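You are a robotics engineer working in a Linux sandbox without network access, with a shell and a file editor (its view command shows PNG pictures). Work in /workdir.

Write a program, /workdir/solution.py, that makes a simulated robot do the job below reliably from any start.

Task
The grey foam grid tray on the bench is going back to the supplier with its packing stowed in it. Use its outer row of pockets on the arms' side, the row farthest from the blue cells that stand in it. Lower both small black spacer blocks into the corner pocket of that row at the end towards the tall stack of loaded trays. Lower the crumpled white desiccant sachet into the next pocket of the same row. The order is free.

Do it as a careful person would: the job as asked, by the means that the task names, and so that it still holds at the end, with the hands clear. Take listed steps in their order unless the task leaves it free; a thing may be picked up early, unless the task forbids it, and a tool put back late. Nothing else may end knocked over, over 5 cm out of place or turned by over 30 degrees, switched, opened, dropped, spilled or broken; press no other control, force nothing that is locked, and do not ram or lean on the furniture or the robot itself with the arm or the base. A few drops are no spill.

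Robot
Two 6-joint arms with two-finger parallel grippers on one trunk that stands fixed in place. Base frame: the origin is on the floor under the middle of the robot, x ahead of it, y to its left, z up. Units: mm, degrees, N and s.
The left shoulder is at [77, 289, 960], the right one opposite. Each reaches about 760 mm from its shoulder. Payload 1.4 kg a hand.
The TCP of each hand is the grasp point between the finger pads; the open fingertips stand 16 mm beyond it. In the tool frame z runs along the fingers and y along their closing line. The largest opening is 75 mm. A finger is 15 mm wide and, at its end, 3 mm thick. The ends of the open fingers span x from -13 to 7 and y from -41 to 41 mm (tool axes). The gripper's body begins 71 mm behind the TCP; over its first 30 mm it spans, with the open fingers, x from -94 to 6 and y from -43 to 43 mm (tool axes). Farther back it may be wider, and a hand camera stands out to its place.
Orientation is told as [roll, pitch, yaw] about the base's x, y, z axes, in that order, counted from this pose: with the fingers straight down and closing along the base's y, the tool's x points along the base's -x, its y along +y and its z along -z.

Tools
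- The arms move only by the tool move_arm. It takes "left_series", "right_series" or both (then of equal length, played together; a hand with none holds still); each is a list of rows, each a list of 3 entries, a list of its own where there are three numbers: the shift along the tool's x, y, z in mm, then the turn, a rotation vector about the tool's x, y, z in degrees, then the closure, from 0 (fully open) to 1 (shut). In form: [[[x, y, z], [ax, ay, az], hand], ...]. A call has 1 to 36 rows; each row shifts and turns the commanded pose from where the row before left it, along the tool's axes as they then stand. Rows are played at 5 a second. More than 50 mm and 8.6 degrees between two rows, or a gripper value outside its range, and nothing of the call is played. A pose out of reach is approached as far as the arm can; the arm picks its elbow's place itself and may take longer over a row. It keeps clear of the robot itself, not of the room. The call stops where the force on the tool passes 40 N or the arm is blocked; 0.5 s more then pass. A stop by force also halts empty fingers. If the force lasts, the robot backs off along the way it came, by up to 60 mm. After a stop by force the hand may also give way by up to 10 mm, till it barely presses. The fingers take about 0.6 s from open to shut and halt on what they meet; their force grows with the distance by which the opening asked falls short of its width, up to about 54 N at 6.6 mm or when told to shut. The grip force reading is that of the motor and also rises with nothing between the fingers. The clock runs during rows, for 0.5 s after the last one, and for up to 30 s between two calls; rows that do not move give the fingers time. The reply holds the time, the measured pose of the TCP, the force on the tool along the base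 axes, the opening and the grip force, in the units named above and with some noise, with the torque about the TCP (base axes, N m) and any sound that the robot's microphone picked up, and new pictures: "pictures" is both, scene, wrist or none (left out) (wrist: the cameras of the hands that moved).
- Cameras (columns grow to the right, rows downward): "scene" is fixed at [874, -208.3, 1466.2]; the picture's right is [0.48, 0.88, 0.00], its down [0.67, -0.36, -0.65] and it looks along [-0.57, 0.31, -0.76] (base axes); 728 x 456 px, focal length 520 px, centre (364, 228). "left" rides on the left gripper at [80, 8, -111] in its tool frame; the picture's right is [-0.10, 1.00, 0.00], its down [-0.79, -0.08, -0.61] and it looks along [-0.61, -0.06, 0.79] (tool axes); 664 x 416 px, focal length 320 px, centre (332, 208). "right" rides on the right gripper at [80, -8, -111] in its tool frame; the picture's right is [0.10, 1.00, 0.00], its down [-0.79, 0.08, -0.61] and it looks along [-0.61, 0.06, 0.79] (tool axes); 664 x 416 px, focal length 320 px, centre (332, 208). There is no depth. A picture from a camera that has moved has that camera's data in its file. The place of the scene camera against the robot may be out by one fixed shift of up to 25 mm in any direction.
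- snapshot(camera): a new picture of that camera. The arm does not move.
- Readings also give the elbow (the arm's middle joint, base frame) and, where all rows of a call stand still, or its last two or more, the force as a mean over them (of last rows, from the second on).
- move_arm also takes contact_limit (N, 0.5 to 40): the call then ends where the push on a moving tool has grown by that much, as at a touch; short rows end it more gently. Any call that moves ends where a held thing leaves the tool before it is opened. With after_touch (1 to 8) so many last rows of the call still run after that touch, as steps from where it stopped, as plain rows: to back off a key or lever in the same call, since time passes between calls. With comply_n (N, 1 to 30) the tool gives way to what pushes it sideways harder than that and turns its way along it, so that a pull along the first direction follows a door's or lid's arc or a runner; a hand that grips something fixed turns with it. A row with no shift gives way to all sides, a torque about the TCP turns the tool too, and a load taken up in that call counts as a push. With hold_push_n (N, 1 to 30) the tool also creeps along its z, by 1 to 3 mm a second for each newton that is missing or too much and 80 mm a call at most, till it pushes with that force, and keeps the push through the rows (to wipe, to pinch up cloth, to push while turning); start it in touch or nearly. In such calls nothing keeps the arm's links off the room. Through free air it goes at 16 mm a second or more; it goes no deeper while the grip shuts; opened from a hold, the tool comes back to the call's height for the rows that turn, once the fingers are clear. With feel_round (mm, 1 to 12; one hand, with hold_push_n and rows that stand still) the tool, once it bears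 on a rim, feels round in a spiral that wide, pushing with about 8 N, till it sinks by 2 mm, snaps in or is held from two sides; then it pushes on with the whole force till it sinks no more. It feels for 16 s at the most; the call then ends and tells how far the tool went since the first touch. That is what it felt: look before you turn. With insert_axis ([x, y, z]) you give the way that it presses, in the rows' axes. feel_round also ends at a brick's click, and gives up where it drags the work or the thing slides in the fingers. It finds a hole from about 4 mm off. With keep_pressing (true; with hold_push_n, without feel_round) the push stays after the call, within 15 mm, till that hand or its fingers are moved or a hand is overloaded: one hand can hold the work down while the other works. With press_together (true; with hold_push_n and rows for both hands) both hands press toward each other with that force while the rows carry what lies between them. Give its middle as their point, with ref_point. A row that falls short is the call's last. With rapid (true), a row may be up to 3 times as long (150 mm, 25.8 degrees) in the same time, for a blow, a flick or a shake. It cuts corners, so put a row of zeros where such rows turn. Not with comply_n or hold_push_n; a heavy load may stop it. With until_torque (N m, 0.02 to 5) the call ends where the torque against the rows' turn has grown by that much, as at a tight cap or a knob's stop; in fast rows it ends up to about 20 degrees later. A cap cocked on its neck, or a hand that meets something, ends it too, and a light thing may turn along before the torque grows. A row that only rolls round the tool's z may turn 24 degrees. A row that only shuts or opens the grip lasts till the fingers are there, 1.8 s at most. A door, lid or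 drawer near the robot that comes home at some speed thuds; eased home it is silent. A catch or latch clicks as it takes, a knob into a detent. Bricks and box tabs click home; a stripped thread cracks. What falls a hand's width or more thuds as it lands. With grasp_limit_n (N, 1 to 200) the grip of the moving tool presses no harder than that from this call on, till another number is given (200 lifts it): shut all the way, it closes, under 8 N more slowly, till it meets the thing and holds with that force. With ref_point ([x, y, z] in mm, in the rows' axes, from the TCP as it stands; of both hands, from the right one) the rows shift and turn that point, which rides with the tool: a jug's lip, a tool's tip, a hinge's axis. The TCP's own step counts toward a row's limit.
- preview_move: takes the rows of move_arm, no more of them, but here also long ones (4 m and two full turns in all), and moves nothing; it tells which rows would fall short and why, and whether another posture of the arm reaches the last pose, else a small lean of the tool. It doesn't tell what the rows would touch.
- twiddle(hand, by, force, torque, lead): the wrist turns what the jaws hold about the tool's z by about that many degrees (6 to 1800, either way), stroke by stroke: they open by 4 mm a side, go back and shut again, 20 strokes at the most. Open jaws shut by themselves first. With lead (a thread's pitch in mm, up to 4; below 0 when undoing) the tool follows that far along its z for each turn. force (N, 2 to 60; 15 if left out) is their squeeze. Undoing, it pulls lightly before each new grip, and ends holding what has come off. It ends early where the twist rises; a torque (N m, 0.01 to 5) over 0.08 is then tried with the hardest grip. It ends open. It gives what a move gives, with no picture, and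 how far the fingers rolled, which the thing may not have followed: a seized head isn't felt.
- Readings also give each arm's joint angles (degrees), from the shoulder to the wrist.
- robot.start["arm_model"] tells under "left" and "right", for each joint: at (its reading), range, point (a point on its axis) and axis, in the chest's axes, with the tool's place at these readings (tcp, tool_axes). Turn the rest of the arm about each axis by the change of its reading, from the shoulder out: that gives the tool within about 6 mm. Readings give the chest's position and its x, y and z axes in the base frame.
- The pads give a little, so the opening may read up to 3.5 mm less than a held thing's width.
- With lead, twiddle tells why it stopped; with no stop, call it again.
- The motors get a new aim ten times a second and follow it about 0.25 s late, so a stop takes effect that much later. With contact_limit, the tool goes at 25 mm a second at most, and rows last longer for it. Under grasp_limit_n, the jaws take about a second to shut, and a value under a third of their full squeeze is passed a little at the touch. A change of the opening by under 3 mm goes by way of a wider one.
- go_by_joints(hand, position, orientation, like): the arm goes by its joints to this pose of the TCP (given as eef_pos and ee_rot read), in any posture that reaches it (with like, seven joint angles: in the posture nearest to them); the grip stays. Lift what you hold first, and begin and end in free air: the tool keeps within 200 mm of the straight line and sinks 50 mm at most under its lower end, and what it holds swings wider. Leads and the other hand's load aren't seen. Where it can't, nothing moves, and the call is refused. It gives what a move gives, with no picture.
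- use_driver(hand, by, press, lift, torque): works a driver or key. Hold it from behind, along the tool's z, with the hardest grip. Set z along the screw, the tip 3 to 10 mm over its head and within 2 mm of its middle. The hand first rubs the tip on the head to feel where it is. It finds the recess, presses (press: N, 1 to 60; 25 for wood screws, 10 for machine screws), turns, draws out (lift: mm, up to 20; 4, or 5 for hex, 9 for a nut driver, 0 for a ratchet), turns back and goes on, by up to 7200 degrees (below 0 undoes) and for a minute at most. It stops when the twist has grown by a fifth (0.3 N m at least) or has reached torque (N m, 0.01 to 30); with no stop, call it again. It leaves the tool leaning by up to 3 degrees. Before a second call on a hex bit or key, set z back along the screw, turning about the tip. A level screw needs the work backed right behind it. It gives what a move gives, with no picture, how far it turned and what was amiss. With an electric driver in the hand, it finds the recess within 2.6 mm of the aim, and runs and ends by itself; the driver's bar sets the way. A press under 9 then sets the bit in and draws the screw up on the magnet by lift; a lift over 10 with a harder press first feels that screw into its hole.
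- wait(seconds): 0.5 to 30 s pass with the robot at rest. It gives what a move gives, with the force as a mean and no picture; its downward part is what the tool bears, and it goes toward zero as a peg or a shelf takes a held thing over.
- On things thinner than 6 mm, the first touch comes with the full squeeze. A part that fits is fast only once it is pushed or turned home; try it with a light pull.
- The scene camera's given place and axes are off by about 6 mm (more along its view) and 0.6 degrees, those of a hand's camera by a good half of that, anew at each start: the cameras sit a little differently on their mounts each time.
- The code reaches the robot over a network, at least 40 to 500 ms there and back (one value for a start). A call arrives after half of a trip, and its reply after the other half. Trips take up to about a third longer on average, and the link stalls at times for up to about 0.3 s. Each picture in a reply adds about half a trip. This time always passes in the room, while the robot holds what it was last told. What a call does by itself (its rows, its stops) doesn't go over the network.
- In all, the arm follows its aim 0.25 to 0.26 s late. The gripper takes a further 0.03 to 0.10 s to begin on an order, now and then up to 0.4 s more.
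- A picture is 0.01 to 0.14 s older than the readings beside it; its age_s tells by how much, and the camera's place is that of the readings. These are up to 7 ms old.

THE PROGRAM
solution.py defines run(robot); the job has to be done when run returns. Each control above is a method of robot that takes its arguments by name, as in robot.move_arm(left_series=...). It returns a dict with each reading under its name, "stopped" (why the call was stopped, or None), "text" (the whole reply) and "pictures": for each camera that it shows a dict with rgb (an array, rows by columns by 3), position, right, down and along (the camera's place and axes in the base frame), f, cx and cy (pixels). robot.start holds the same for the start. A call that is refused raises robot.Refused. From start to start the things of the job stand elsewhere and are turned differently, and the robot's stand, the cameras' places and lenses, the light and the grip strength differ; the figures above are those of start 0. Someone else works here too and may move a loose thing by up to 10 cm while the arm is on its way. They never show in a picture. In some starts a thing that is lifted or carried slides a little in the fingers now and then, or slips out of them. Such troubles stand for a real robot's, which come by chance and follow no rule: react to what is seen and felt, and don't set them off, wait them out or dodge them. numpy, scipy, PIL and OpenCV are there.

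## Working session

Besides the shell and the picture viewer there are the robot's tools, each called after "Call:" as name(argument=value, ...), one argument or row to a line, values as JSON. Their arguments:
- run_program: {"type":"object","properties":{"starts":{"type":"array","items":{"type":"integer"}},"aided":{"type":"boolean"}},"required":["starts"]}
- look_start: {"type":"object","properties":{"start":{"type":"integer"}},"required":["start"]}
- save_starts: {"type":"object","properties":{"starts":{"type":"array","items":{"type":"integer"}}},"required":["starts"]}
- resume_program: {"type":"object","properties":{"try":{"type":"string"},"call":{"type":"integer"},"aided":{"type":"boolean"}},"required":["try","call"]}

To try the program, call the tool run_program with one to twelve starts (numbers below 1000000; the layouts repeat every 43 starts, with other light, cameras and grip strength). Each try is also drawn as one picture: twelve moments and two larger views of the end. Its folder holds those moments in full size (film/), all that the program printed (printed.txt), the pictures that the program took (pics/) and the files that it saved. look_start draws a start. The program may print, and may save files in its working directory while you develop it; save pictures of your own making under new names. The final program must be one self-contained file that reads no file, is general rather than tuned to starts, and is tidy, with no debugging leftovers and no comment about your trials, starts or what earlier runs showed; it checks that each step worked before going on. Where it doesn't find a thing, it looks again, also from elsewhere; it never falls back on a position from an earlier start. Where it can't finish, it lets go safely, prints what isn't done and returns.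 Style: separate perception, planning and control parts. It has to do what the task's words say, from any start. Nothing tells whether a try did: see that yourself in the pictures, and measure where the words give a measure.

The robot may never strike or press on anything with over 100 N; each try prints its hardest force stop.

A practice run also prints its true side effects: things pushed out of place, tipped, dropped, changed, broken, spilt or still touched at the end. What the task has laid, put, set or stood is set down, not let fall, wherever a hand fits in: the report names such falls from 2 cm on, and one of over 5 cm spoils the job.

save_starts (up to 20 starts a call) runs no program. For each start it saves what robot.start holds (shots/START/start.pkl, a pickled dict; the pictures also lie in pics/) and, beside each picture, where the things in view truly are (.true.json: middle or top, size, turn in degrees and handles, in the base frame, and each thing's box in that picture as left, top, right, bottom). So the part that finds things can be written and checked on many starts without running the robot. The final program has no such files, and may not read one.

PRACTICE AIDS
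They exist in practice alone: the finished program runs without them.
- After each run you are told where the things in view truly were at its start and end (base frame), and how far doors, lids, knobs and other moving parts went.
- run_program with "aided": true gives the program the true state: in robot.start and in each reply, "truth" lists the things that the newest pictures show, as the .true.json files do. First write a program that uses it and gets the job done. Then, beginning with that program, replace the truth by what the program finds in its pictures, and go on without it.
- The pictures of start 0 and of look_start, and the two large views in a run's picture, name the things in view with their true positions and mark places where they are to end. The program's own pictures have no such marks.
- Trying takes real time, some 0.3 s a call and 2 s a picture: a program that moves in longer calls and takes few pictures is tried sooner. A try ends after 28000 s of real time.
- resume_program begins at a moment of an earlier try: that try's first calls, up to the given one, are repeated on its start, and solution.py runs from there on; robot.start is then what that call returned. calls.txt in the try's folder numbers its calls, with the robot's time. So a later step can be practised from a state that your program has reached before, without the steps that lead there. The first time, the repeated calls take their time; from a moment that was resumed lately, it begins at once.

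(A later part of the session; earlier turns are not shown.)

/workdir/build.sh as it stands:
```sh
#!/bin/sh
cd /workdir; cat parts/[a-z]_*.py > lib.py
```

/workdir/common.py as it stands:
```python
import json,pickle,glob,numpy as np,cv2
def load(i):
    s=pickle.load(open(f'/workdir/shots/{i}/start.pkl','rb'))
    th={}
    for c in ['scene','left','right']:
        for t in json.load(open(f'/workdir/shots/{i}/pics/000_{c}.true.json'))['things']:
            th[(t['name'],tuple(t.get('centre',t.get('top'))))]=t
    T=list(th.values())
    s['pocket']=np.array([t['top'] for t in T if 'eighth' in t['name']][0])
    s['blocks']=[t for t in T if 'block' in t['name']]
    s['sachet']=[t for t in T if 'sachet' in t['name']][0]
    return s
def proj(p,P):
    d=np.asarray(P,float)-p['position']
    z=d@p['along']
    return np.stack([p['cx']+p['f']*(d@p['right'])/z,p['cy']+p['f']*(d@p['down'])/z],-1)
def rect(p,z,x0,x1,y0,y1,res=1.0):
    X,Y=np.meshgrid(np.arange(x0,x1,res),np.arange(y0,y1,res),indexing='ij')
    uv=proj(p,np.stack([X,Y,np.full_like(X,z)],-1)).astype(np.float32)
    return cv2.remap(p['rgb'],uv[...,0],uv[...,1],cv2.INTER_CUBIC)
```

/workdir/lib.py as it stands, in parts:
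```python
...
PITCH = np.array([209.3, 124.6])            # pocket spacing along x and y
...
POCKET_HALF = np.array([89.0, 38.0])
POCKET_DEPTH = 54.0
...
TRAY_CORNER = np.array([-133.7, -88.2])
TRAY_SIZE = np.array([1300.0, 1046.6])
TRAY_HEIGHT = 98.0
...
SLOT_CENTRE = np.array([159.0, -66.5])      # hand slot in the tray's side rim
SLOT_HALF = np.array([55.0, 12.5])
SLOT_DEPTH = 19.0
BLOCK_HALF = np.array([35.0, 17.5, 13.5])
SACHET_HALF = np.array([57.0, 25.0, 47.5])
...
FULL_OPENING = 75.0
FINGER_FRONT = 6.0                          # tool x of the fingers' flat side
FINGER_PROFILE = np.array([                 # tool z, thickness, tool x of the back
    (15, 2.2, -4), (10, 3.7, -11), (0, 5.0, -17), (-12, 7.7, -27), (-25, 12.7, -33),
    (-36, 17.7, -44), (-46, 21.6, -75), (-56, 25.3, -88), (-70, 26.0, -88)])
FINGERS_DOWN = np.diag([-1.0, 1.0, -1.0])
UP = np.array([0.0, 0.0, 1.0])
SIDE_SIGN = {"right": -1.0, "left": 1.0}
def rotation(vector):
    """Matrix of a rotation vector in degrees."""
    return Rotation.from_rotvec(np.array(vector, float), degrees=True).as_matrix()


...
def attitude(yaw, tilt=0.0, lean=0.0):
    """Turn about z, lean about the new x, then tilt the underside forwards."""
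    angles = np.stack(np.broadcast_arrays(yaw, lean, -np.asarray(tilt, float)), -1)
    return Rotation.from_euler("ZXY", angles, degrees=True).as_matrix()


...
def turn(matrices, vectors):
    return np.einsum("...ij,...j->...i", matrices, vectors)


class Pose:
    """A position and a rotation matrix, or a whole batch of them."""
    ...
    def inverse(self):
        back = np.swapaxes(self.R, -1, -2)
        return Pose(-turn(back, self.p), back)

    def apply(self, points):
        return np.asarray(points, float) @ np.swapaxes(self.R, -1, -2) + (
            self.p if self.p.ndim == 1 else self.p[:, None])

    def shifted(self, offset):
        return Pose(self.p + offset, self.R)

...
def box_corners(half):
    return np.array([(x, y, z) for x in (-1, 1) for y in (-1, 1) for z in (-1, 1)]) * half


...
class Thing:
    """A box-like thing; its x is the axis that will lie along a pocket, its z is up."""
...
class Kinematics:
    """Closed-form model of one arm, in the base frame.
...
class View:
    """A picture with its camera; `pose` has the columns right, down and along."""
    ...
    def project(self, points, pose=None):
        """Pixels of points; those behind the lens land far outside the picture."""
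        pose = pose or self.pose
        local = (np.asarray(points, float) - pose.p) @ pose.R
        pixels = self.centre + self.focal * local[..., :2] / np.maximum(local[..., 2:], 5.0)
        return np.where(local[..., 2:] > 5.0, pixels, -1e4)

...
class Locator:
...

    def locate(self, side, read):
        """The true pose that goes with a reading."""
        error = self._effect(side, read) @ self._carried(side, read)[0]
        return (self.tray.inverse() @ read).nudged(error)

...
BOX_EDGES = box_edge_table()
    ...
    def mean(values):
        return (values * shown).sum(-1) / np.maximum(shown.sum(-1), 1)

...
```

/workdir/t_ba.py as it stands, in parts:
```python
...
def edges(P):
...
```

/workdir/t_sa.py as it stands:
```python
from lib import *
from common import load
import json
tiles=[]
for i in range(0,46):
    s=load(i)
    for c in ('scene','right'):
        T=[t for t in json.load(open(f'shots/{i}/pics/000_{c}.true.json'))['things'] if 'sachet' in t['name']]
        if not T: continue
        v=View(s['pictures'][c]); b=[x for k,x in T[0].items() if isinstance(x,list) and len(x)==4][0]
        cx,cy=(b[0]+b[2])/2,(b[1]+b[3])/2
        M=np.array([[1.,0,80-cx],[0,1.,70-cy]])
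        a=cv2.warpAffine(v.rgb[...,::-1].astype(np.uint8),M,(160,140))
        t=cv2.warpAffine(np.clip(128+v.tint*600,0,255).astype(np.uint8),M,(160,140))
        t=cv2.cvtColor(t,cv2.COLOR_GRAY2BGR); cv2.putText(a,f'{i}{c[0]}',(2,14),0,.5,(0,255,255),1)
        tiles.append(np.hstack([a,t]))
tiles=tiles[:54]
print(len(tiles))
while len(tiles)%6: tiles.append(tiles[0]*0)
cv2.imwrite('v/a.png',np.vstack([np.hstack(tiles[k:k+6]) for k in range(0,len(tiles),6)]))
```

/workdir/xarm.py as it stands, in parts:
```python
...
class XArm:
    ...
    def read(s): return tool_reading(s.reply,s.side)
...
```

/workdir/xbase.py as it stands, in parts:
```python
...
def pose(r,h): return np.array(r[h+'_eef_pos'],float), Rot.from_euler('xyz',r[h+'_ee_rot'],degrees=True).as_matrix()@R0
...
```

View /workdir/v/a.png

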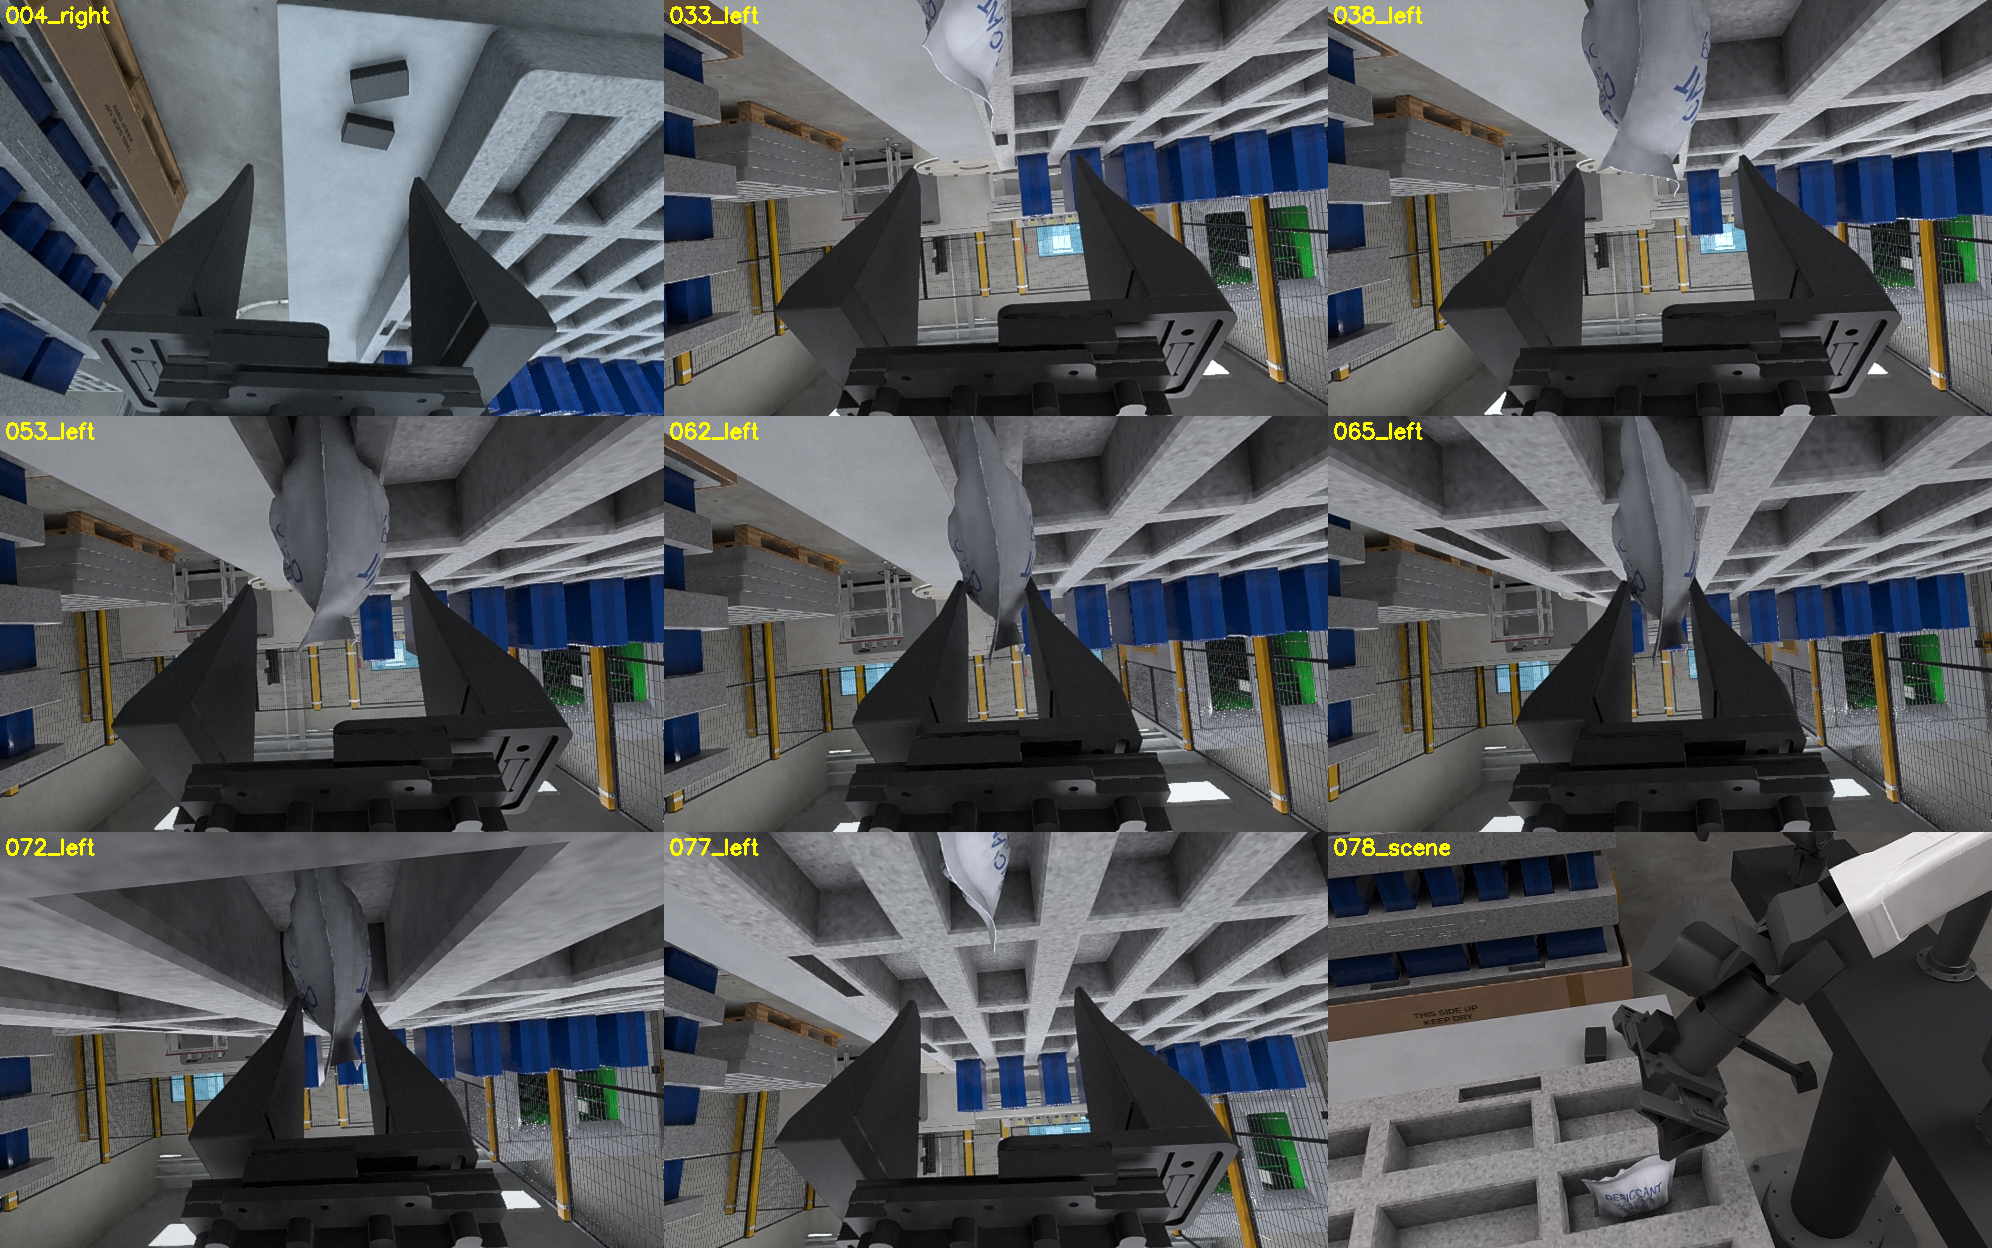

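```bash
cd /workdir; sed -i "s/if 'sachet' in t\['name'\]\]/if 'sachet' in t['name'] and t.get('box')]/" t_sa.py; python t_sa.py
```

```text
54
```

View /workdir/v/a.png

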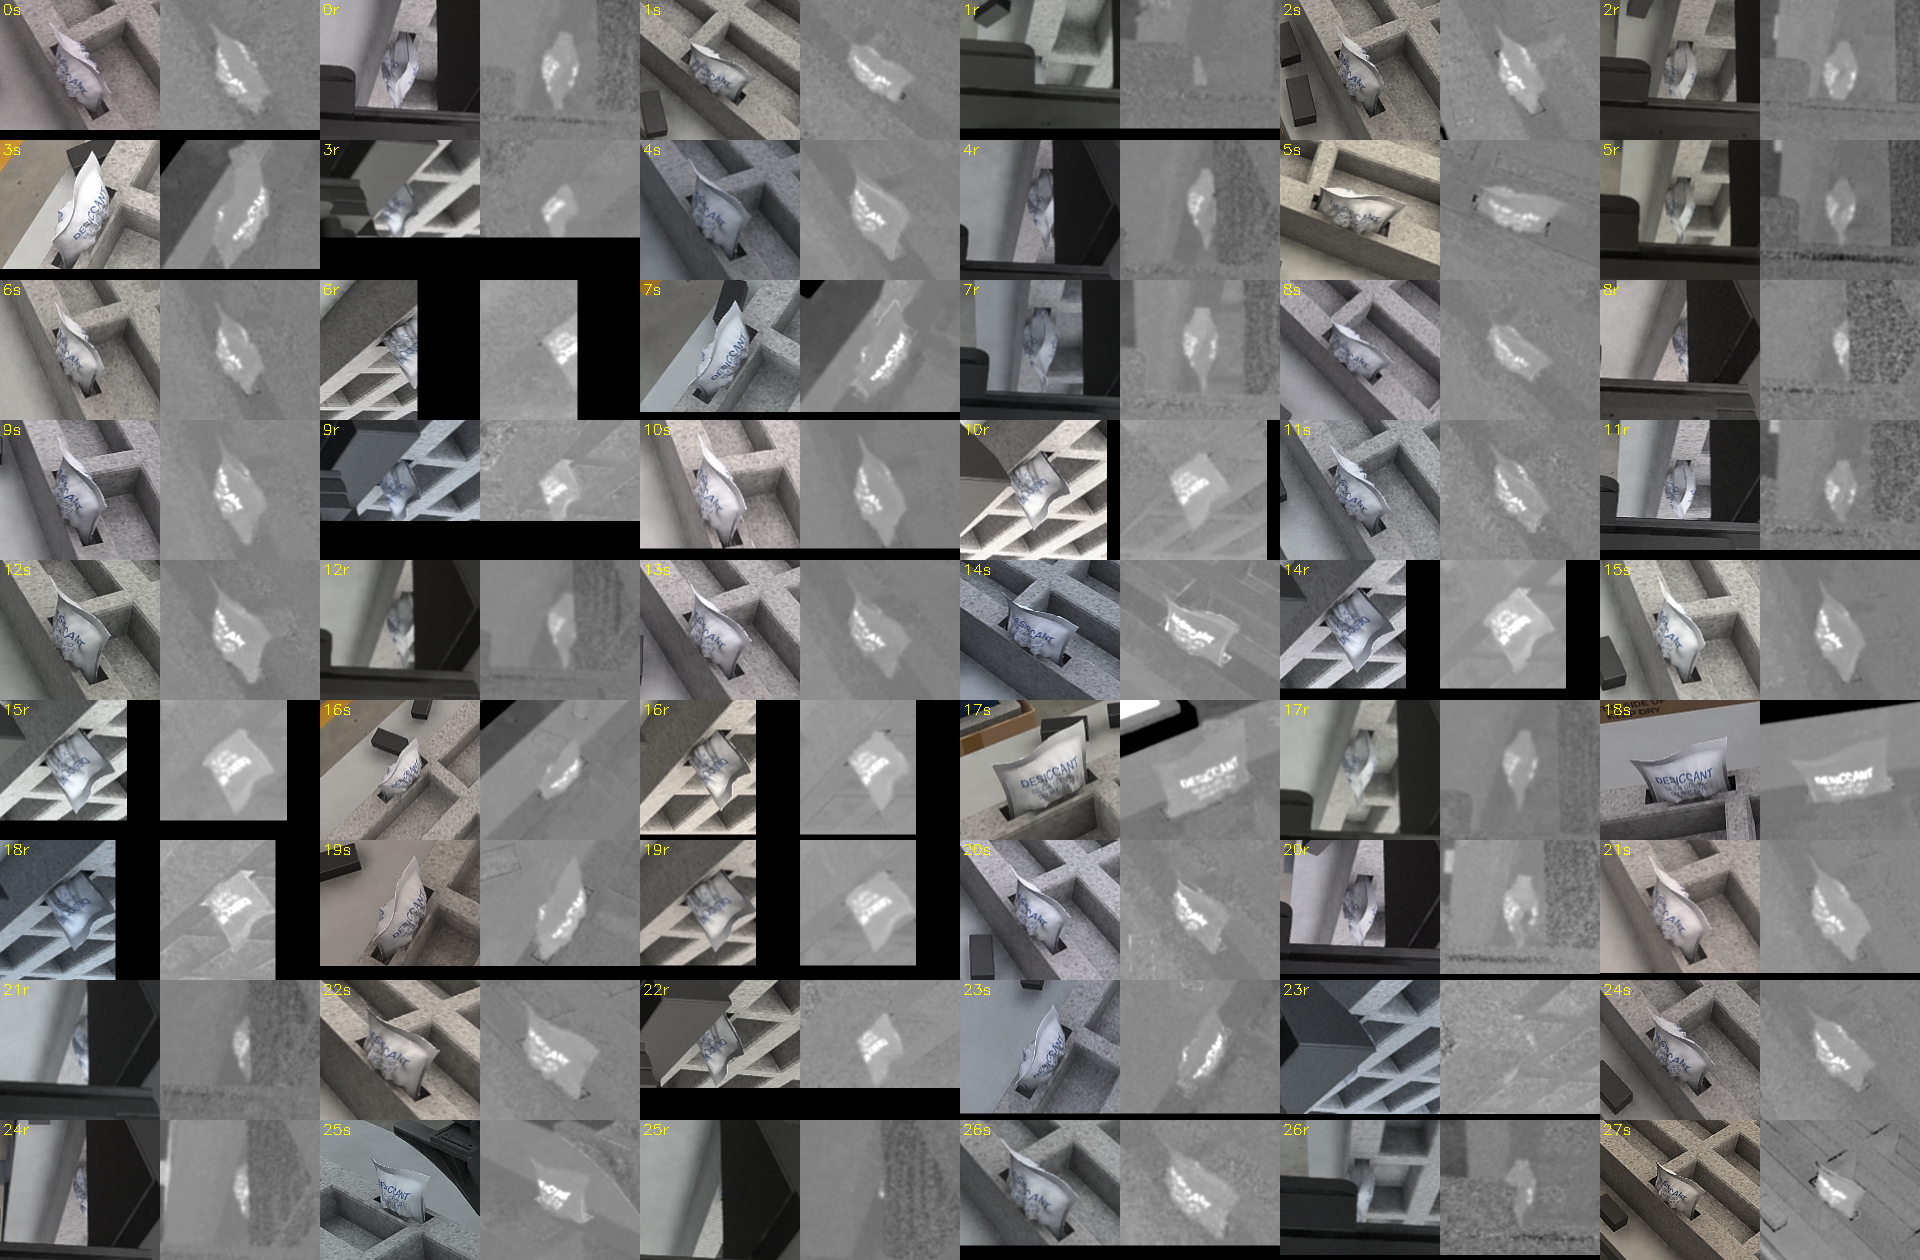

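```bash
cd /workdir; cat > parts/f_planning.py <<'E'


# ======================================================================
# Planning
# ======================================================================

def minimise(cost, low, high, guess=None, hopeless=np.inf):
    """Evolve a population inside bounds; `cost` takes one row for each variable."""
    low, high = np.array(low, float), np.array(high, float)
    random = np.random.default_rng(0)
    samples = random.uniform(low, high, (700, len(low)))
    if guess is not None:
        samples[:350] = np.clip(guess + random.normal(0, 0.04, (350, len(low))) * (high - low), low, high)
    costs = cost(*samples.T)
    for generation in range(32):
        order = np.argsort(costs)[:28]
        samples, costs = samples[order], costs[order]
        if generation > 6 and costs[0] > hopeless * (1 + 60 * 0.75 ** generation):
            break
        parent, plus, minus = samples[random.integers(0, [[14], [28], [28]], (3, 160))]
        noise = random.normal(0, 0.07 * 0.9 ** generation, parent.shape) * (high - low)
        children = np.clip((parent + samples[:14].mean(0)) / 2 + 0.8 * (plus - minus) + noise, low, high)
        samples, costs = np.vstack([samples, children]), np.concatenate([costs, cost(*children.T)])
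    return samples[costs.argmin()], float(costs.min())


def shortfall(value, wanted):
    return np.maximum(wanted - value, 0.0) ** 2


def box_distance(x, y, z, half):
    x, y, z = np.abs(x) - half[0], np.abs(y) - half[1], np.abs(z) - half[2]
    outside = np.sqrt(np.maximum(x, 0) ** 2 + np.maximum(y, 0) ** 2 + np.maximum(z, 0) ** 2)
    return outside + np.minimum(np.maximum(np.maximum(x, y), z), 0)


def tray_distance(x, y, z):
    """Signed distance from the foam."""
    half = np.float32([*TRAY_SIZE / 2, TRAY_HEIGHT / 2])
    middle = np.float32(TRAY_CORNER) + half[:2]
    distance = box_distance(x - middle[0], y - middle[1], z + half[2], half)
    pitch = np.float32(PITCH)
    pocket = [v - np.maximum(np.round(v / step), 0) * step for v, step in zip((x, y), pitch)]
    slot = [v - centre for v, centre in zip((x, y), np.float32(SLOT_CENTRE))]
    for (u, v), size, depth in ((pocket, POCKET_HALF, POCKET_DEPTH), (slot, SLOT_HALF, SLOT_DEPTH)):
        wall = np.minimum(float(size[0]) - np.abs(u), float(size[1]) - np.abs(v))
        cavity = np.where(wall > 0, np.hypot(wall, np.maximum(z, 0)), wall)
        distance = np.maximum(distance, np.minimum(cavity, z + depth))
    return distance


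def clearance(points, things, radii=0.0):
    """The least distance of each set of spheres from the tray, the bench and the things."""
    points = np.ascontiguousarray(np.moveaxis(points, -1, 0), np.float32)
    distance = np.minimum(tray_distance(*points), points[2] + TRAY_HEIGHT)
    for thing in things:
        local = np.tensordot(np.float32(thing.pose.R.T), points, 1)
        origin = np.float32(thing.pose.p @ thing.pose.R)
        distance = np.minimum(distance, box_distance(*map(np.subtract, local, origin), np.float32(thing.half)))
    return (distance - radii).min(-1)


def hand_spheres(side):
    """Spheres that outline a shut hand: middle, radius, and the way each moves as it opens."""
    rows = []
    for s in (-1, 1):
        for z, thick, back in FINGER_PROFILE[[0, 2, 3, 4, 5, 6, 8]]:
            rows += [(x, s * thick, z, 0, s) for x in np.linspace(back - 2, FINGER_FRONT, 2 + (back < -40))]
            rows += [(x, 0, z, 0, s) for x in (back, FINGER_FRONT) if z >= 0]
        rows += [(x, s * 40, -80, 11, 0) for x in (-87, -44, -1)]
    rows += [(x, 0, -80, 11, 0) for x in (-87, -1)]
    rows += [(-43, 0, z, 33, 0) for z in (-115, -166)]
    rows += [(x, SIDE_SIGN[side] * x / 10, -112, radius, 0) for x, radius in ((80, 20), (50, 10), (22, 10))]
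    table = np.array(rows, float)
    return table[:, :3], np.float32(table[:, 3]), np.outer(table[:, 4], [0, 0.5, 0])


def body_points(half):
    """Corners of a box and the middles of its edges."""
    return np.vstack([box_corners(half), BOX_EDGES[0] * half])


def slanted(yaw, slant, lean=0.0):
    """The way up and back, against fingers of this attitude."""
    return attitude(yaw, slant, lean)[..., 2]


@dataclass
class Kind:
    """How one kind of thing is held."""

    name: str
    force: float
    least_opening: float        # of a sound grip, as a part of the thing's width
    taper: np.ndarray           # size of its outline's corners, as parts of its box
    reach_along: tuple          # where the tool may lie, along the thing and over its middle
    reach_over: tuple
    tilts: tuple
    play: float                 # room wanted round it where it is set down


BLOCK = Kind("spacer block", 32.0, 0.8, np.array([1.0, 1.0, 1.0]), (-34, 25), (-2, 20), (-20, 65), 6.0)
SACHET = Kind("desiccant sachet", 18.0, 0.3, np.array([0.92, 0.3, 1.0]), (-40, 25), (0, 28), (0, 88), 12.0)


@dataclass
class Target:
    """Where the middle of a thing may be set down, and from which x on that is best."""

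    name: str
    low: tuple
    high: tuple
    floor: float
    best_from: float = -np.inf


@dataclass
class Pick:
    opening: float
    hover: Pose
    grasp: Pose
    lifted: Pose
    held: Pose          # the thing in the tool frame


@dataclass
class Place:
    above: Pose
    release: Pose
    rest: Pose          # of the thing


class Planner:
    """Finds tool poses, in the tray frame, that one arm can reach with room round the hand."""

    RELEASE_GAP = 7.0       # by how much the fingers open beyond a thing's width
    CARRY_HEIGHT = 28.0     # of a carried thing's underside over the rim

    def __init__(self, side, locator):
        self.side, self.locator = side, locator
        self.kinematics = Kinematics(side)
        self.spheres = hand_spheres(side)

    def joints(self, tool):
        return self.kinematics.joints(self.locator.tray_pose() @ tool)

    def reach_cost(self, *tools):
        slack = np.min([self.joints(tool)[1] for tool in tools], 0)
        return 2.0 * shortfall(slack, 7.0) + shortfall(slack, 25.0) / 300

    def hand_room(self, tool, opening, things, shifts=((0.0, 0.0, 0.0),)):
        """Clearance of the hand, one row for each shift of it."""
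        middles, radii, spread = self.spheres
        points = tool.apply(middles + np.multiply.outer(opening, spread))
        return clearance(points + np.asarray(shifts)[..., None, :].reshape(len(shifts), -1, 1, 3), things, radii)

    @staticmethod
    def room_cost(room, wanted):
        wanted = np.reshape(wanted, (-1, 1))
        return (shortfall(room, wanted) + shortfall(room, 2 * wanted) / 30).max(0)

    def pick(self, kind, thing, along, over, tilt, twist, lean, gap, slant, lift_slant):
        """The poses of a grasp; the thing turns into line with the fingers as they shut."""
        aligned = thing.pose @ Pose(np.zeros(3), attitude(twist, 0.0, lean))
        in_thing = Pose(np.stack([along, 0 * along, over], -1), attitude(0.0, tilt) @ FINGERS_DOWN)
        grasp = aligned @ in_thing
        back, up = (turn(aligned.R, slanted(0.0, angle)) for angle in (tilt - slant, lift_slant))
        retreat = np.clip((45.0 - grasp.p[..., 2]) / np.maximum(back[..., 2], 0.1), 95.0, 200.0)
        rise = (self.CARRY_HEIGHT - aligned.p[..., 2] + np.abs(aligned.R[..., 2, :]) @ thing.half) / up[..., 2]
        width = 2 * thing.half[1] / np.cos(np.radians(twist)) + np.abs(np.tan(np.radians(twist))) * 20
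        return Pick(np.minimum(width + 2 * gap, FULL_OPENING), grasp.shifted(back * retreat[..., None]), grasp,
                    grasp.shifted(up * rise[..., None]), in_thing.inverse())

    def pick_cost(self, kind, thing, others, variables):
        along, over, tilt, twist, lean, gap, slant, lift_slant = variables
        pick = self.pick(kind, thing, *variables)
        approach = np.multiply.outer([0.0, 0.2, 0.5, 1.0], pick.hover.p - pick.grasp.p)
        lift = np.multiply.outer([0.15, 0.4, 0.7], pick.lifted.p - pick.grasp.p)
        core = Thing(thing.pose, thing.half - [0.0, 0.0, 0.0])
        cost = self.reach_cost(pick.hover, pick.grasp, pick.lifted)
        cost += self.room_cost(self.hand_room(pick.grasp, pick.opening, [core, *others], approach), [5, 6, 8, 18])
        cost += self.room_cost(self.hand_room(pick.grasp, 2 * thing.half[1], others, lift[1:2]), 8)
        body = (pick.grasp @ pick.held).apply(body_points(thing.half * kind.taper))
        cost += self.room_cost(clearance(body + lift[:, :, None], others), [1, 4, 6])
        tip = np.stack([along + 15 * np.sin(np.radians(tilt)), over - 15 * np.cos(np.radians(tilt))])
        if kind is BLOCK:
            depth = thing.half[2] - tip[1] - thing.half[1] * np.abs(np.sin(np.radians(lean)))
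            cost += shortfall(depth, 12.0) + shortfall(depth, 16.0) / 15 + shortfall(thing.half[0] - abs(tip[0]), 13.0)
            cost += (along / 15) ** 2
        else:
            cost += (np.hypot(*(tip + [along, over]) / 2) / 14) ** 4
        return cost + (twist ** 2 + lean ** 2) / 70 + (slant ** 2 + lift_slant ** 2) / 600

    def place(self, kind, half, held, target, x, y, yaw, pitch, lean, slant):
        axes = attitude(yaw, pitch, lean)
        rest = Pose(np.stack([x, y, target.floor + np.abs(axes[..., 2, :]) @ (half * kind.taper)], -1), axes)
        release = rest @ held.inverse()
        up = slanted(0.0, slant)
        return Place(release.shifted(up * (self.CARRY_HEIGHT - target.floor) / up[..., 2:]), release, rest)

    def place_cost(self, kind, half, held, target, others, variables):
        x, _, yaw, pitch, lean, slant = variables
        place = self.place(kind, half, held, target, *variables)
        descent = np.multiply.outer([0.0, 0.3, 0.65, 1.0], place.above.p - place.release.p)
        opening = 2 * half[1] + self.RELEASE_GAP
        cost = self.reach_cost(place.above, place.release)
        cost += self.room_cost(self.hand_room(place.release, opening, others, descent[[0, 1, 3]]), [4, 5, 15])
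        body = place.rest.apply(body_points(half * kind.taper))
        body[..., 2] = np.maximum(body[..., 2], target.floor + 2 * kind.play)
        cost += self.room_cost(clearance(body + descent[:3, :, None], others), kind.play)
        return cost + shortfall(x, target.best_from) / 12 + (yaw ** 2 + pitch ** 2 + lean ** 2) / 70 + slant ** 2 / 300

    @staticmethod
    def place_bounds(target):
        return [*target.low, -18, -20, -14, -10], [*target.high, 18, 20, 14, 25]

    def transfer(self, kind, thing, target, others, hopeless, guess=None):
        """The best way to take a thing to a target: its cost, the pick and the variables."""
        low, high = self.place_bounds(target)
        low = [kind.reach_along[0], kind.reach_over[0], kind.tilts[0], -35, -25, 3, -15, -10] + low
        high = [kind.reach_along[1], kind.reach_over[1], kind.tilts[1], 35, 25, 14, 20, 40] + high

        def cost(*variables):
            held = self.pick(kind, thing, *variables[:8]).held
            return (self.pick_cost(kind, thing, others, variables[:8])
                    + self.place_cost(kind, thing.half, held, target, others, variables[8:]))

        best, total = minimise(cost, low, high, guess, hopeless)
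        return total, self.pick(kind, thing, *best[:8]), best
E
python - <<'E'
import re
s=open('/workdir/parts/c_locator.py').read()
if 'tray_pose' not in s:
    s=s.replace('''    def locate(self, side, read):''','''    def tray_pose(self):
        """The tray in the base frame, by the best knowledge."""
        return self.tray @ Pose(self.state[:3], rotation(self.state[3] * UP)).inverse()

    def locate(self, side, read):''')
    open('/workdir/parts/c_locator.py','w').write(s)
E
./build.sh
cat > t_plan.py <<'E'
from lib import *
from common import load
import sys,time
np.set_printoptions(suppress=True,linewidth=200,precision=0)
class L:
    def __init__(s,p): s.p=p
    def tray_pose(s): return Pose([*s.p[:2],798])
FAR=Target('far',(24,-6),(48,6),-54.,38); NEAR=Target('near',(-52,-6),(-30,6),-54.)
SP=Target('s',(-28,118),(28,131),-54.)
for i in map(int,sys.argv[1:]):
    s=load(i);P=np.r_[s['pocket'][:2],798]
    B=[Thing(Pose(np.array(b['centre'])-P+[0,0,.5],attitude(b['yaw']+90)),BLOCK_HALF) for b in sorted(s['blocks'],key=lambda b:b['centre'][0])]
    S=Thing(Pose([159,-66.5,28.5]),SACHET_HALF); S2=Thing(Pose([-15,124.6,-6.5]),SACHET_HALF)
    PL={h:Planner(h,L(P)) for h in SIDE_SIGN}
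    print(i,P[:2]); t=time.time()
    for h in PL:
        c,pk,x=PL[h].transfer(SACHET,S,SP,B,200); print('  sachet',h[0],round(c,1),x)
    for k,b in enumerate(B):
        for tg in (FAR,NEAR):
            for h in PL:
                if h=='left' and tg is NEAR: continue
                R=[]
                for f in (0,180):
                    th=Thing(b.pose@Pose(R=attitude(f)),b.half)
                    oth=[S2]+([B[1-k]] if tg is FAR else [Thing(Pose([38,0,-40.5]),BLOCK_HALF)])
                    c,pk,x=PL[h].transfer(BLOCK,th,tg,oth,60); R.append((c,f,x))
                c,f,x=min(R,key=lambda r:r[0])
                if c<300: print('  b',k,tg.name,h[0],round(c,1),x)
    print('  t',round(time.time()-t,1),flush=True)
E
export OMP_NUM_THREADS=1 OPENBLAS_NUM_THREADS=1; python t_plan.py 0 1 2 6 8
```

```text
0 [483.  35.]
  sachet r 4.6 [-16.  12.  60.   0.  -0.  14.  -5.  -0.  -7. 124.   0.  -4.  -0.   5.]
  sachet l 5.1 [-12.  14.  56.   0.  -1.  14.  20.   0. -10. 125.   0.  -3.  -0.  -1.]
  b 0 far r 1.4 [-0. 13. 24. -0.  0. 10.  0.  1. 38.  0.  1.  5.  0.  6.]
  b 0 far l 8.5 [-23.  13.  10.  -5.  11.   9.  -2.   7.  40.  -1.   1.   3.  -3.   4.]
  b 0 near r 0.5 [  1.  12.  16.   0.   0.  14.  -1.  -1. -43.   0.   0.  -0.   0.  -1.]
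  b 1 far r 2.0 [-1. 13. 22. -2. -3. 12.  5.  0. 38.  1.  1.  6.  1.  7.]
  b 1 far l 259.9 [-34.  15.  27. -25.  21.  11.  13.   6.  35.  -2.   3. -13.  -9.  10.]
  b 1 near r 0.8 [ -1.  12.  14.  -1.  -2.  10.  -2.   2. -43.   1.  -0.   0.   1.  -1.]
  t 4.6
1 [604. -37.]
  sachet r 8.9 [-18.  18.  63.   0.   4.  13.   0.   0.  -8. 125.  -1.   1.  -3.  -3.]
  sachet l 494.7 [-40.  26.  85. -20. -25.  10.  19.  23.  16. 128.   0. -20.  -1.  -9.]
  b 0 far r 5.8 [-20.  11.  45.   0.   0.   8.   4.  -2.  37.   2.   1. -10.   3.  11.]
  b 0 near r 2.7 [-11.  11.  33.   0.   3.   7.  -4.   4. -43.   0.   0.  -6.   0.  -0.]
  b 1 far r 29.9 [-20.  10.  46.  35.   8.   7.  -4.   3.  37.  -1.  -4. -11.   3.  16.]
  b 1 near r 20.6 [ -3.  10.  44.  24.  10.   4.   3.  19. -42.   1.   1. -13.   2.   4.]
  t 3.2
2 [516.  13.]
  sachet r 4.6 [-13.   9.  56.  -0.   0.  13. -14.  -0. -10. 125.   1.   2.  -0.   7.]
  sachet l 7.4 [-17.  13.  61.   0.  -5.  13.   0.  -0.  -8. 124.   2.  -4.   1.  -5.]
  b 0 far r 13.1 [-4. 13. 10.  6. 15.  5.  4.  6. 37.  5. -0. 13.  7. 13.]
  b 0 far l 25.6 [-29.   7.  53.  14.   7.   4.  -4.  33.  38.  -1.  -2. -16.   1.  -3.]
  b 0 near r 9.2 [ -4.  12.   6.   4.  15.   5.  -2.  14. -43.   3.  -0.   6.   5.   2.]
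  b 1 far r 7.2 [-9. 11. 33. 11.  8.  7. -1.  2. 38.  3.  2. -7.  4. 10.]
  b 1 near r 4.2 [  0.  11.  27.   4.   9.   6.  -8.   4. -43.  -0.  -0.  -4.  -0.  -0.]
  t 3.2
6 [533. 174.]
  sachet r 45.7 [-24.  21.  77.  13. -11.  13.   4.   7. -25. 121.  18.   9.   7.  14.]
  sachet l 4.5 [-14.  13.  57.  -0.   0.  13. -11.  -0.  -7. 125.  -1.  -3.   1.   4.]
  b 0 far r 128.6 [-34.  16.  37.   0.   0.   6.   4.  13.  24.   2.   2.  12.   9.  12.]
  b 0 far l 1.9 [-2. 12. 26. -2. -4.  9.  0.  9. 39.  0.  0. -3.  0.  1.]
  b 0 near r 10.5 [ 13.  14.  32.   0.  -0.   9.  -0.   5. -42.   3.   6.  19.   5.   3.]
  b 1 far r 129.8 [-34.  13.  40. -35.  -2.  11. -13.  -4.  24.   6.  -2.  11.  14.  19.]
  b 1 far l 6.3 [-3. 10. 38. 11.  5.  9. 17.  4. 39.  0.  0. -9.  0.  1.]
  b 1 near r 18.5 [  7.  11.  36.  14.   9.   7.  12.   2. -43.   0.  11.  18.  -4.  -0.]
  t 3.3
8 [483. 217.]
  sachet r 78.7 [-35.  24.  71.  13. -11.  14.  18.  10. -27. 118.  18.  14.  14.  -3.]
  sachet l 3.8 [ -5.  14.  37.   0.  -0.  13.   5.  -0.   8. 125.   0.  -2.  -1.   1.]
  b 0 far r 156.9 [-32.  19.  36.   6.  -1.   7.  20.  -3.  24.   3.   1.  17.  12.  13.]
  b 0 far l 0.5 [ 0. 12.  9. -0.  0. 10.  1.  0. 38. -0. -0. -0. -0.  1.]
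  b 0 near r 13.7 [ 14.  14.  30.  -0.   0.   8.  -4.  13. -43.   6.   9.  20.   9.   1.]
  b 1 far r 156.8 [-34.  16.  41.   1.   0.  10.  14.   4.  24.   5.   4.  10.  11.  13.]
  b 1 far l 2.3 [-8. 11. 39. -2. -0. 12.  3.  7. 39. -0. -0. -8. -0.  0.]
  b 1 near r 18.3 [ 11.  13.  40.   3.   1.  10.   2.   9. -40.   6.   0.  18.   7.  12.]
  t 4.1
```

```bash
cd /workdir; cat > t_plan2.py <<'E'
from lib import *
from common import load
import sys,time
np.set_printoptions(suppress=True,linewidth=200,precision=0)
class L:
    def __init__(s,p): s.p=p
    def tray_pose(s): return Pose([*s.p[:2],798])
FAR=Target('far',(24,-6),(48,6),-54.,38); NEAR=Target('near',(-52,-6),(-30,6),-54.)
SP=Target('s',(-28,118),(28,131),-54.)
for i in range(int(sys.argv[1]),43,2):
    s=load(i);P=np.r_[s['pocket'][:2],798]
    B=[Thing(Pose(np.array(b['centre'])-P+[0,0,.5],attitude(b['yaw']+90)),BLOCK_HALF) for b in sorted(s['blocks'],key=lambda b:b['centre'][0])]
    S=Thing(Pose([159,-66.5,28.5]),SACHET_HALF); S2=Thing(Pose([-10,124.6,-6.5]),SACHET_HALF)
    PL={h:Planner(h,L(P)) for h in SIDE_SIGN}
    sa=min((PL[h].transfer(SACHET,S,SP,B,60)[0],h[0]) for h in PL)
    def best(k,tg):
        R=[]
        for h in PL:
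            for f in (0,180):
                th=Thing(B[k].pose@Pose(R=attitude(f)),BLOCK_HALF)
                oth=[S2]+([B[1-k]] if tg is FAR else [Thing(Pose([38,0,-40.5]),BLOCK_HALF)])
                c,pk,x=PL[h].transfer(BLOCK,th,tg,oth,60); R.append((round(c),h[0],x))
        return min(R,key=lambda r:r[0])
    F=[best(k,FAR) for k in (0,1)]; k=int(F[1][0]<F[0][0]); N=best(1-k,NEAR)
    print('%2d'%i,P[:2],'sachet %.0f %s'%sa,'far',[f[:2] for f in F],'near',N[:2],F[k][2] if F[k][0]>10 else '',N[2] if N[0]>10 else '',flush=True)
E
export OMP_NUM_THREADS=1 OPENBLAS_NUM_THREADS=1; (python t_plan2.py 0 > /tmp/p0 & python t_plan2.py 1 > /tmp/p1; wait); cat /tmp/p0 /tmp/p1 | sort -n
```

```text
 0 [483.  35.] sachet 5 r far [(1, 'r'), (2, 'r')] near (1, 'r')  
 1 [604. -37.] sachet 9 r far [(6, 'r'), (30, 'r')] near (21, 'r')  [ -3.  10.  44.  24.  10.   4.   3.  19. -42.   1.   1. -13.   2.   4.]
 2 [516.  13.] sachet 5 r far [(13, 'r'), (7, 'r')] near (9, 'r')  
 3 [578.  13.] sachet 7 r far [(6, 'l'), (16, 'r')] near (8, 'r')  
 4 [433. 114.] sachet 4 l far [(0, 'l'), (3, 'r')] near (1, 'r')  
 5 [592.  13.] sachet 13 r far [(9, 'r'), (8, 'r')] near (2, 'r')  
 6 [533. 174.] sachet 4 l far [(2, 'l'), (6, 'l')] near (7, 'l')  
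 7 [508.  13.] sachet 4 r far [(1, 'l'), (2, 'r')] near (1, 'r')  
 8 [483. 217.] sachet 4 l far [(0, 'l'), (2, 'l')] near (2, 'l')  
 9 [584.  13.] sachet 9 r far [(11, 'r'), (7, 'r')] near (3, 'r')  
10 [483.  64.] sachet 5 r far [(4, 'l'), (2, 'r')] near (2, 'r')  
11 [606.  63.] sachet 26 r far [(4, 'l'), (77, 'l')] near (10, 'r')  
12 [483. 159.] sachet 4 l far [(1, 'l'), (11, 'l')] near (6, 'r')  
13 [618.  13.] sachet 22 r far [(25, 'l'), (111, 'r')] near (22, 'r') [-31.   9.  46.  20.   9.   9.   2.   4.  37.  -1.  11. -10. -12.  16.] [ -3.  10.  45.  23.  10.   4.  -3.  19. -42.   2.  -9.  -7.   7.  -2.]
14 [483. 136.] sachet 4 l far [(1, 'l'), (3, 'l')] near (3, 'l')  
15 [483. 135.] sachet 4 l far [(1, 'l'), (3, 'l')] near (3, 'l')  
16 [533.  76.] sachet 5 l far [(7, 'r'), (19, 'r')] near (17, 'r')  [-11.  10.  48. -26.  -6.  10.   3.   3. -43.   0.  -0. -12.   0.  -6.]
17 [433. 121.] sachet 4 l far [(1, 'l'), (2, 'l')] near (1, 'r')  
18 [483. 123.] sachet 4 l far [(1, 'l'), (6, 'l')] near (2, 'r')  
19 [483. 162.] sachet 4 l far [(1, 'l'), (3, 'l')] near (3, 'l')  
20 [564. -37.] sachet 4 r far [(4, 'r'), (30, 'r')] near (24, 'r')  [  0.  11.  35.  15.  14.   3. -12.  15. -42.  -1.  -2.  -9.  -2.   3.]
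21 [433. 125.] sachet 4 l far [(0, 'l'), (1, 'l')] near (1, 'r')  
22 [532.  13.] sachet 5 r far [(3, 'r'), (8, 'r')] near (3, 'r')  
23 [533. 100.] sachet 5 l far [(5, 'l'), (6, 'l')] near (4, 'r')  
24 [453.  63.] sachet 4 l far [(2, 'r'), (2, 'r')] near (1, 'r')  
25 [433. 239.] sachet 4 l far [(0, 'l'), (1, 'l')] near (1, 'l')  
26 [592. -37.] sachet 6 r far [(5, 'r'), (7, 'r')] near (3, 'r')  
27 [604. -37.] sachet 9 r far [(7, 'r'), (9, 'r')] near (4, 'r')  
28 [531.  63.] sachet 6 r far [(10, 'l'), (5, 'r')] near (7, 'r')  
29 [433. 108.] sachet 4 l far [(0, 'l'), (1, 'l')] near (1, 'r')  
30 [550.  13.] sachet 5 r far [(3, 'l'), (8, 'r')] near (4, 'r')  
31 [533. 144.] sachet 5 l far [(1, 'l'), (5, 'l')] near (5, 'l')  
32 [483.  37.] sachet 5 r far [(2, 'r'), (3, 'r')] near (3, 'r')  
33 [533.  51.] sachet 5 r far [(1, 'l'), (6, 'r')] near (3, 'r')  
34 [553.  13.] sachet 5 r far [(5, 'r'), (7, 'r')] near (3, 'r')  
35 [433. 101.] sachet 4 l far [(1, 'l'), (2, 'r')] near (1, 'r')  
36 [483. 140.] sachet 4 l far [(2, 'l'), (13, 'r')] near (7, 'r')  
37 [433. 104.] sachet 4 l far [(1, 'l'), (3, 'r')] near (1, 'r')  
38 [533. 140.] sachet 4 l far [(1, 'l'), (23, 'l')] near (7, 'r')  
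39 [533. 146.] sachet 5 l far [(2, 'l'), (6, 'l')] near (5, 'l')  
40 [533. 144.] sachet 5 l far [(2, 'l'), (35, 'r')] near (8, 'r')  
41 [483. 174.] sachet 4 l far [(3, 'l'), (1, 'l')] near (2, 'l')  
42 [483. 105.] sachet 4 l far [(3, 'l'), (9, 'r')] near (4, 'r')  
```

```bash
cd /workdir; cat > t_stack.py <<'E'
from lib import *
from common import load
ims=[]
for i in (18,17,3,16):
    s=load(i); v=View(s['pictures']['scene']); im=v.rgb[...,::-1].astype(np.uint8).copy(); P=np.r_[s['pocket'][:2],0]
    for y,c in ((-400,(0,255,0)),(-600,(0,255,255)),(-800,(0,0,255))):
        for z in (0,700):
            pts=v.project(np.array([[x,y,z] for x in np.arange(-400,801,200)])+P)
            for k,p in enumerate(pts):
                cv2.circle(im,tuple(np.round(p).astype(int)),3 if z else 2,c,-1 if z==0 else 1)
                if k==2: cv2.putText(im,f'{y},{z}',tuple(np.round(p).astype(int)),0,.4,c,1)
    ims.append(im); print(i,P,v.stated.p)
cv2.imwrite('v/a.png',np.vstack([np.hstack(ims[:2]),np.hstack(ims[2:])]))
E
python t_stack.py
```

```text
18 [483. 123.   0.] [ 530.6  599.5 1386.7]
17 [433. 121.   0.] [ 786.8  585.  1278.2]
3 [578.  13.   0.] [1003.7  201.3 1471.6]
16 [533.  76.   0.] [ 932.   450.1 1889.4]
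```

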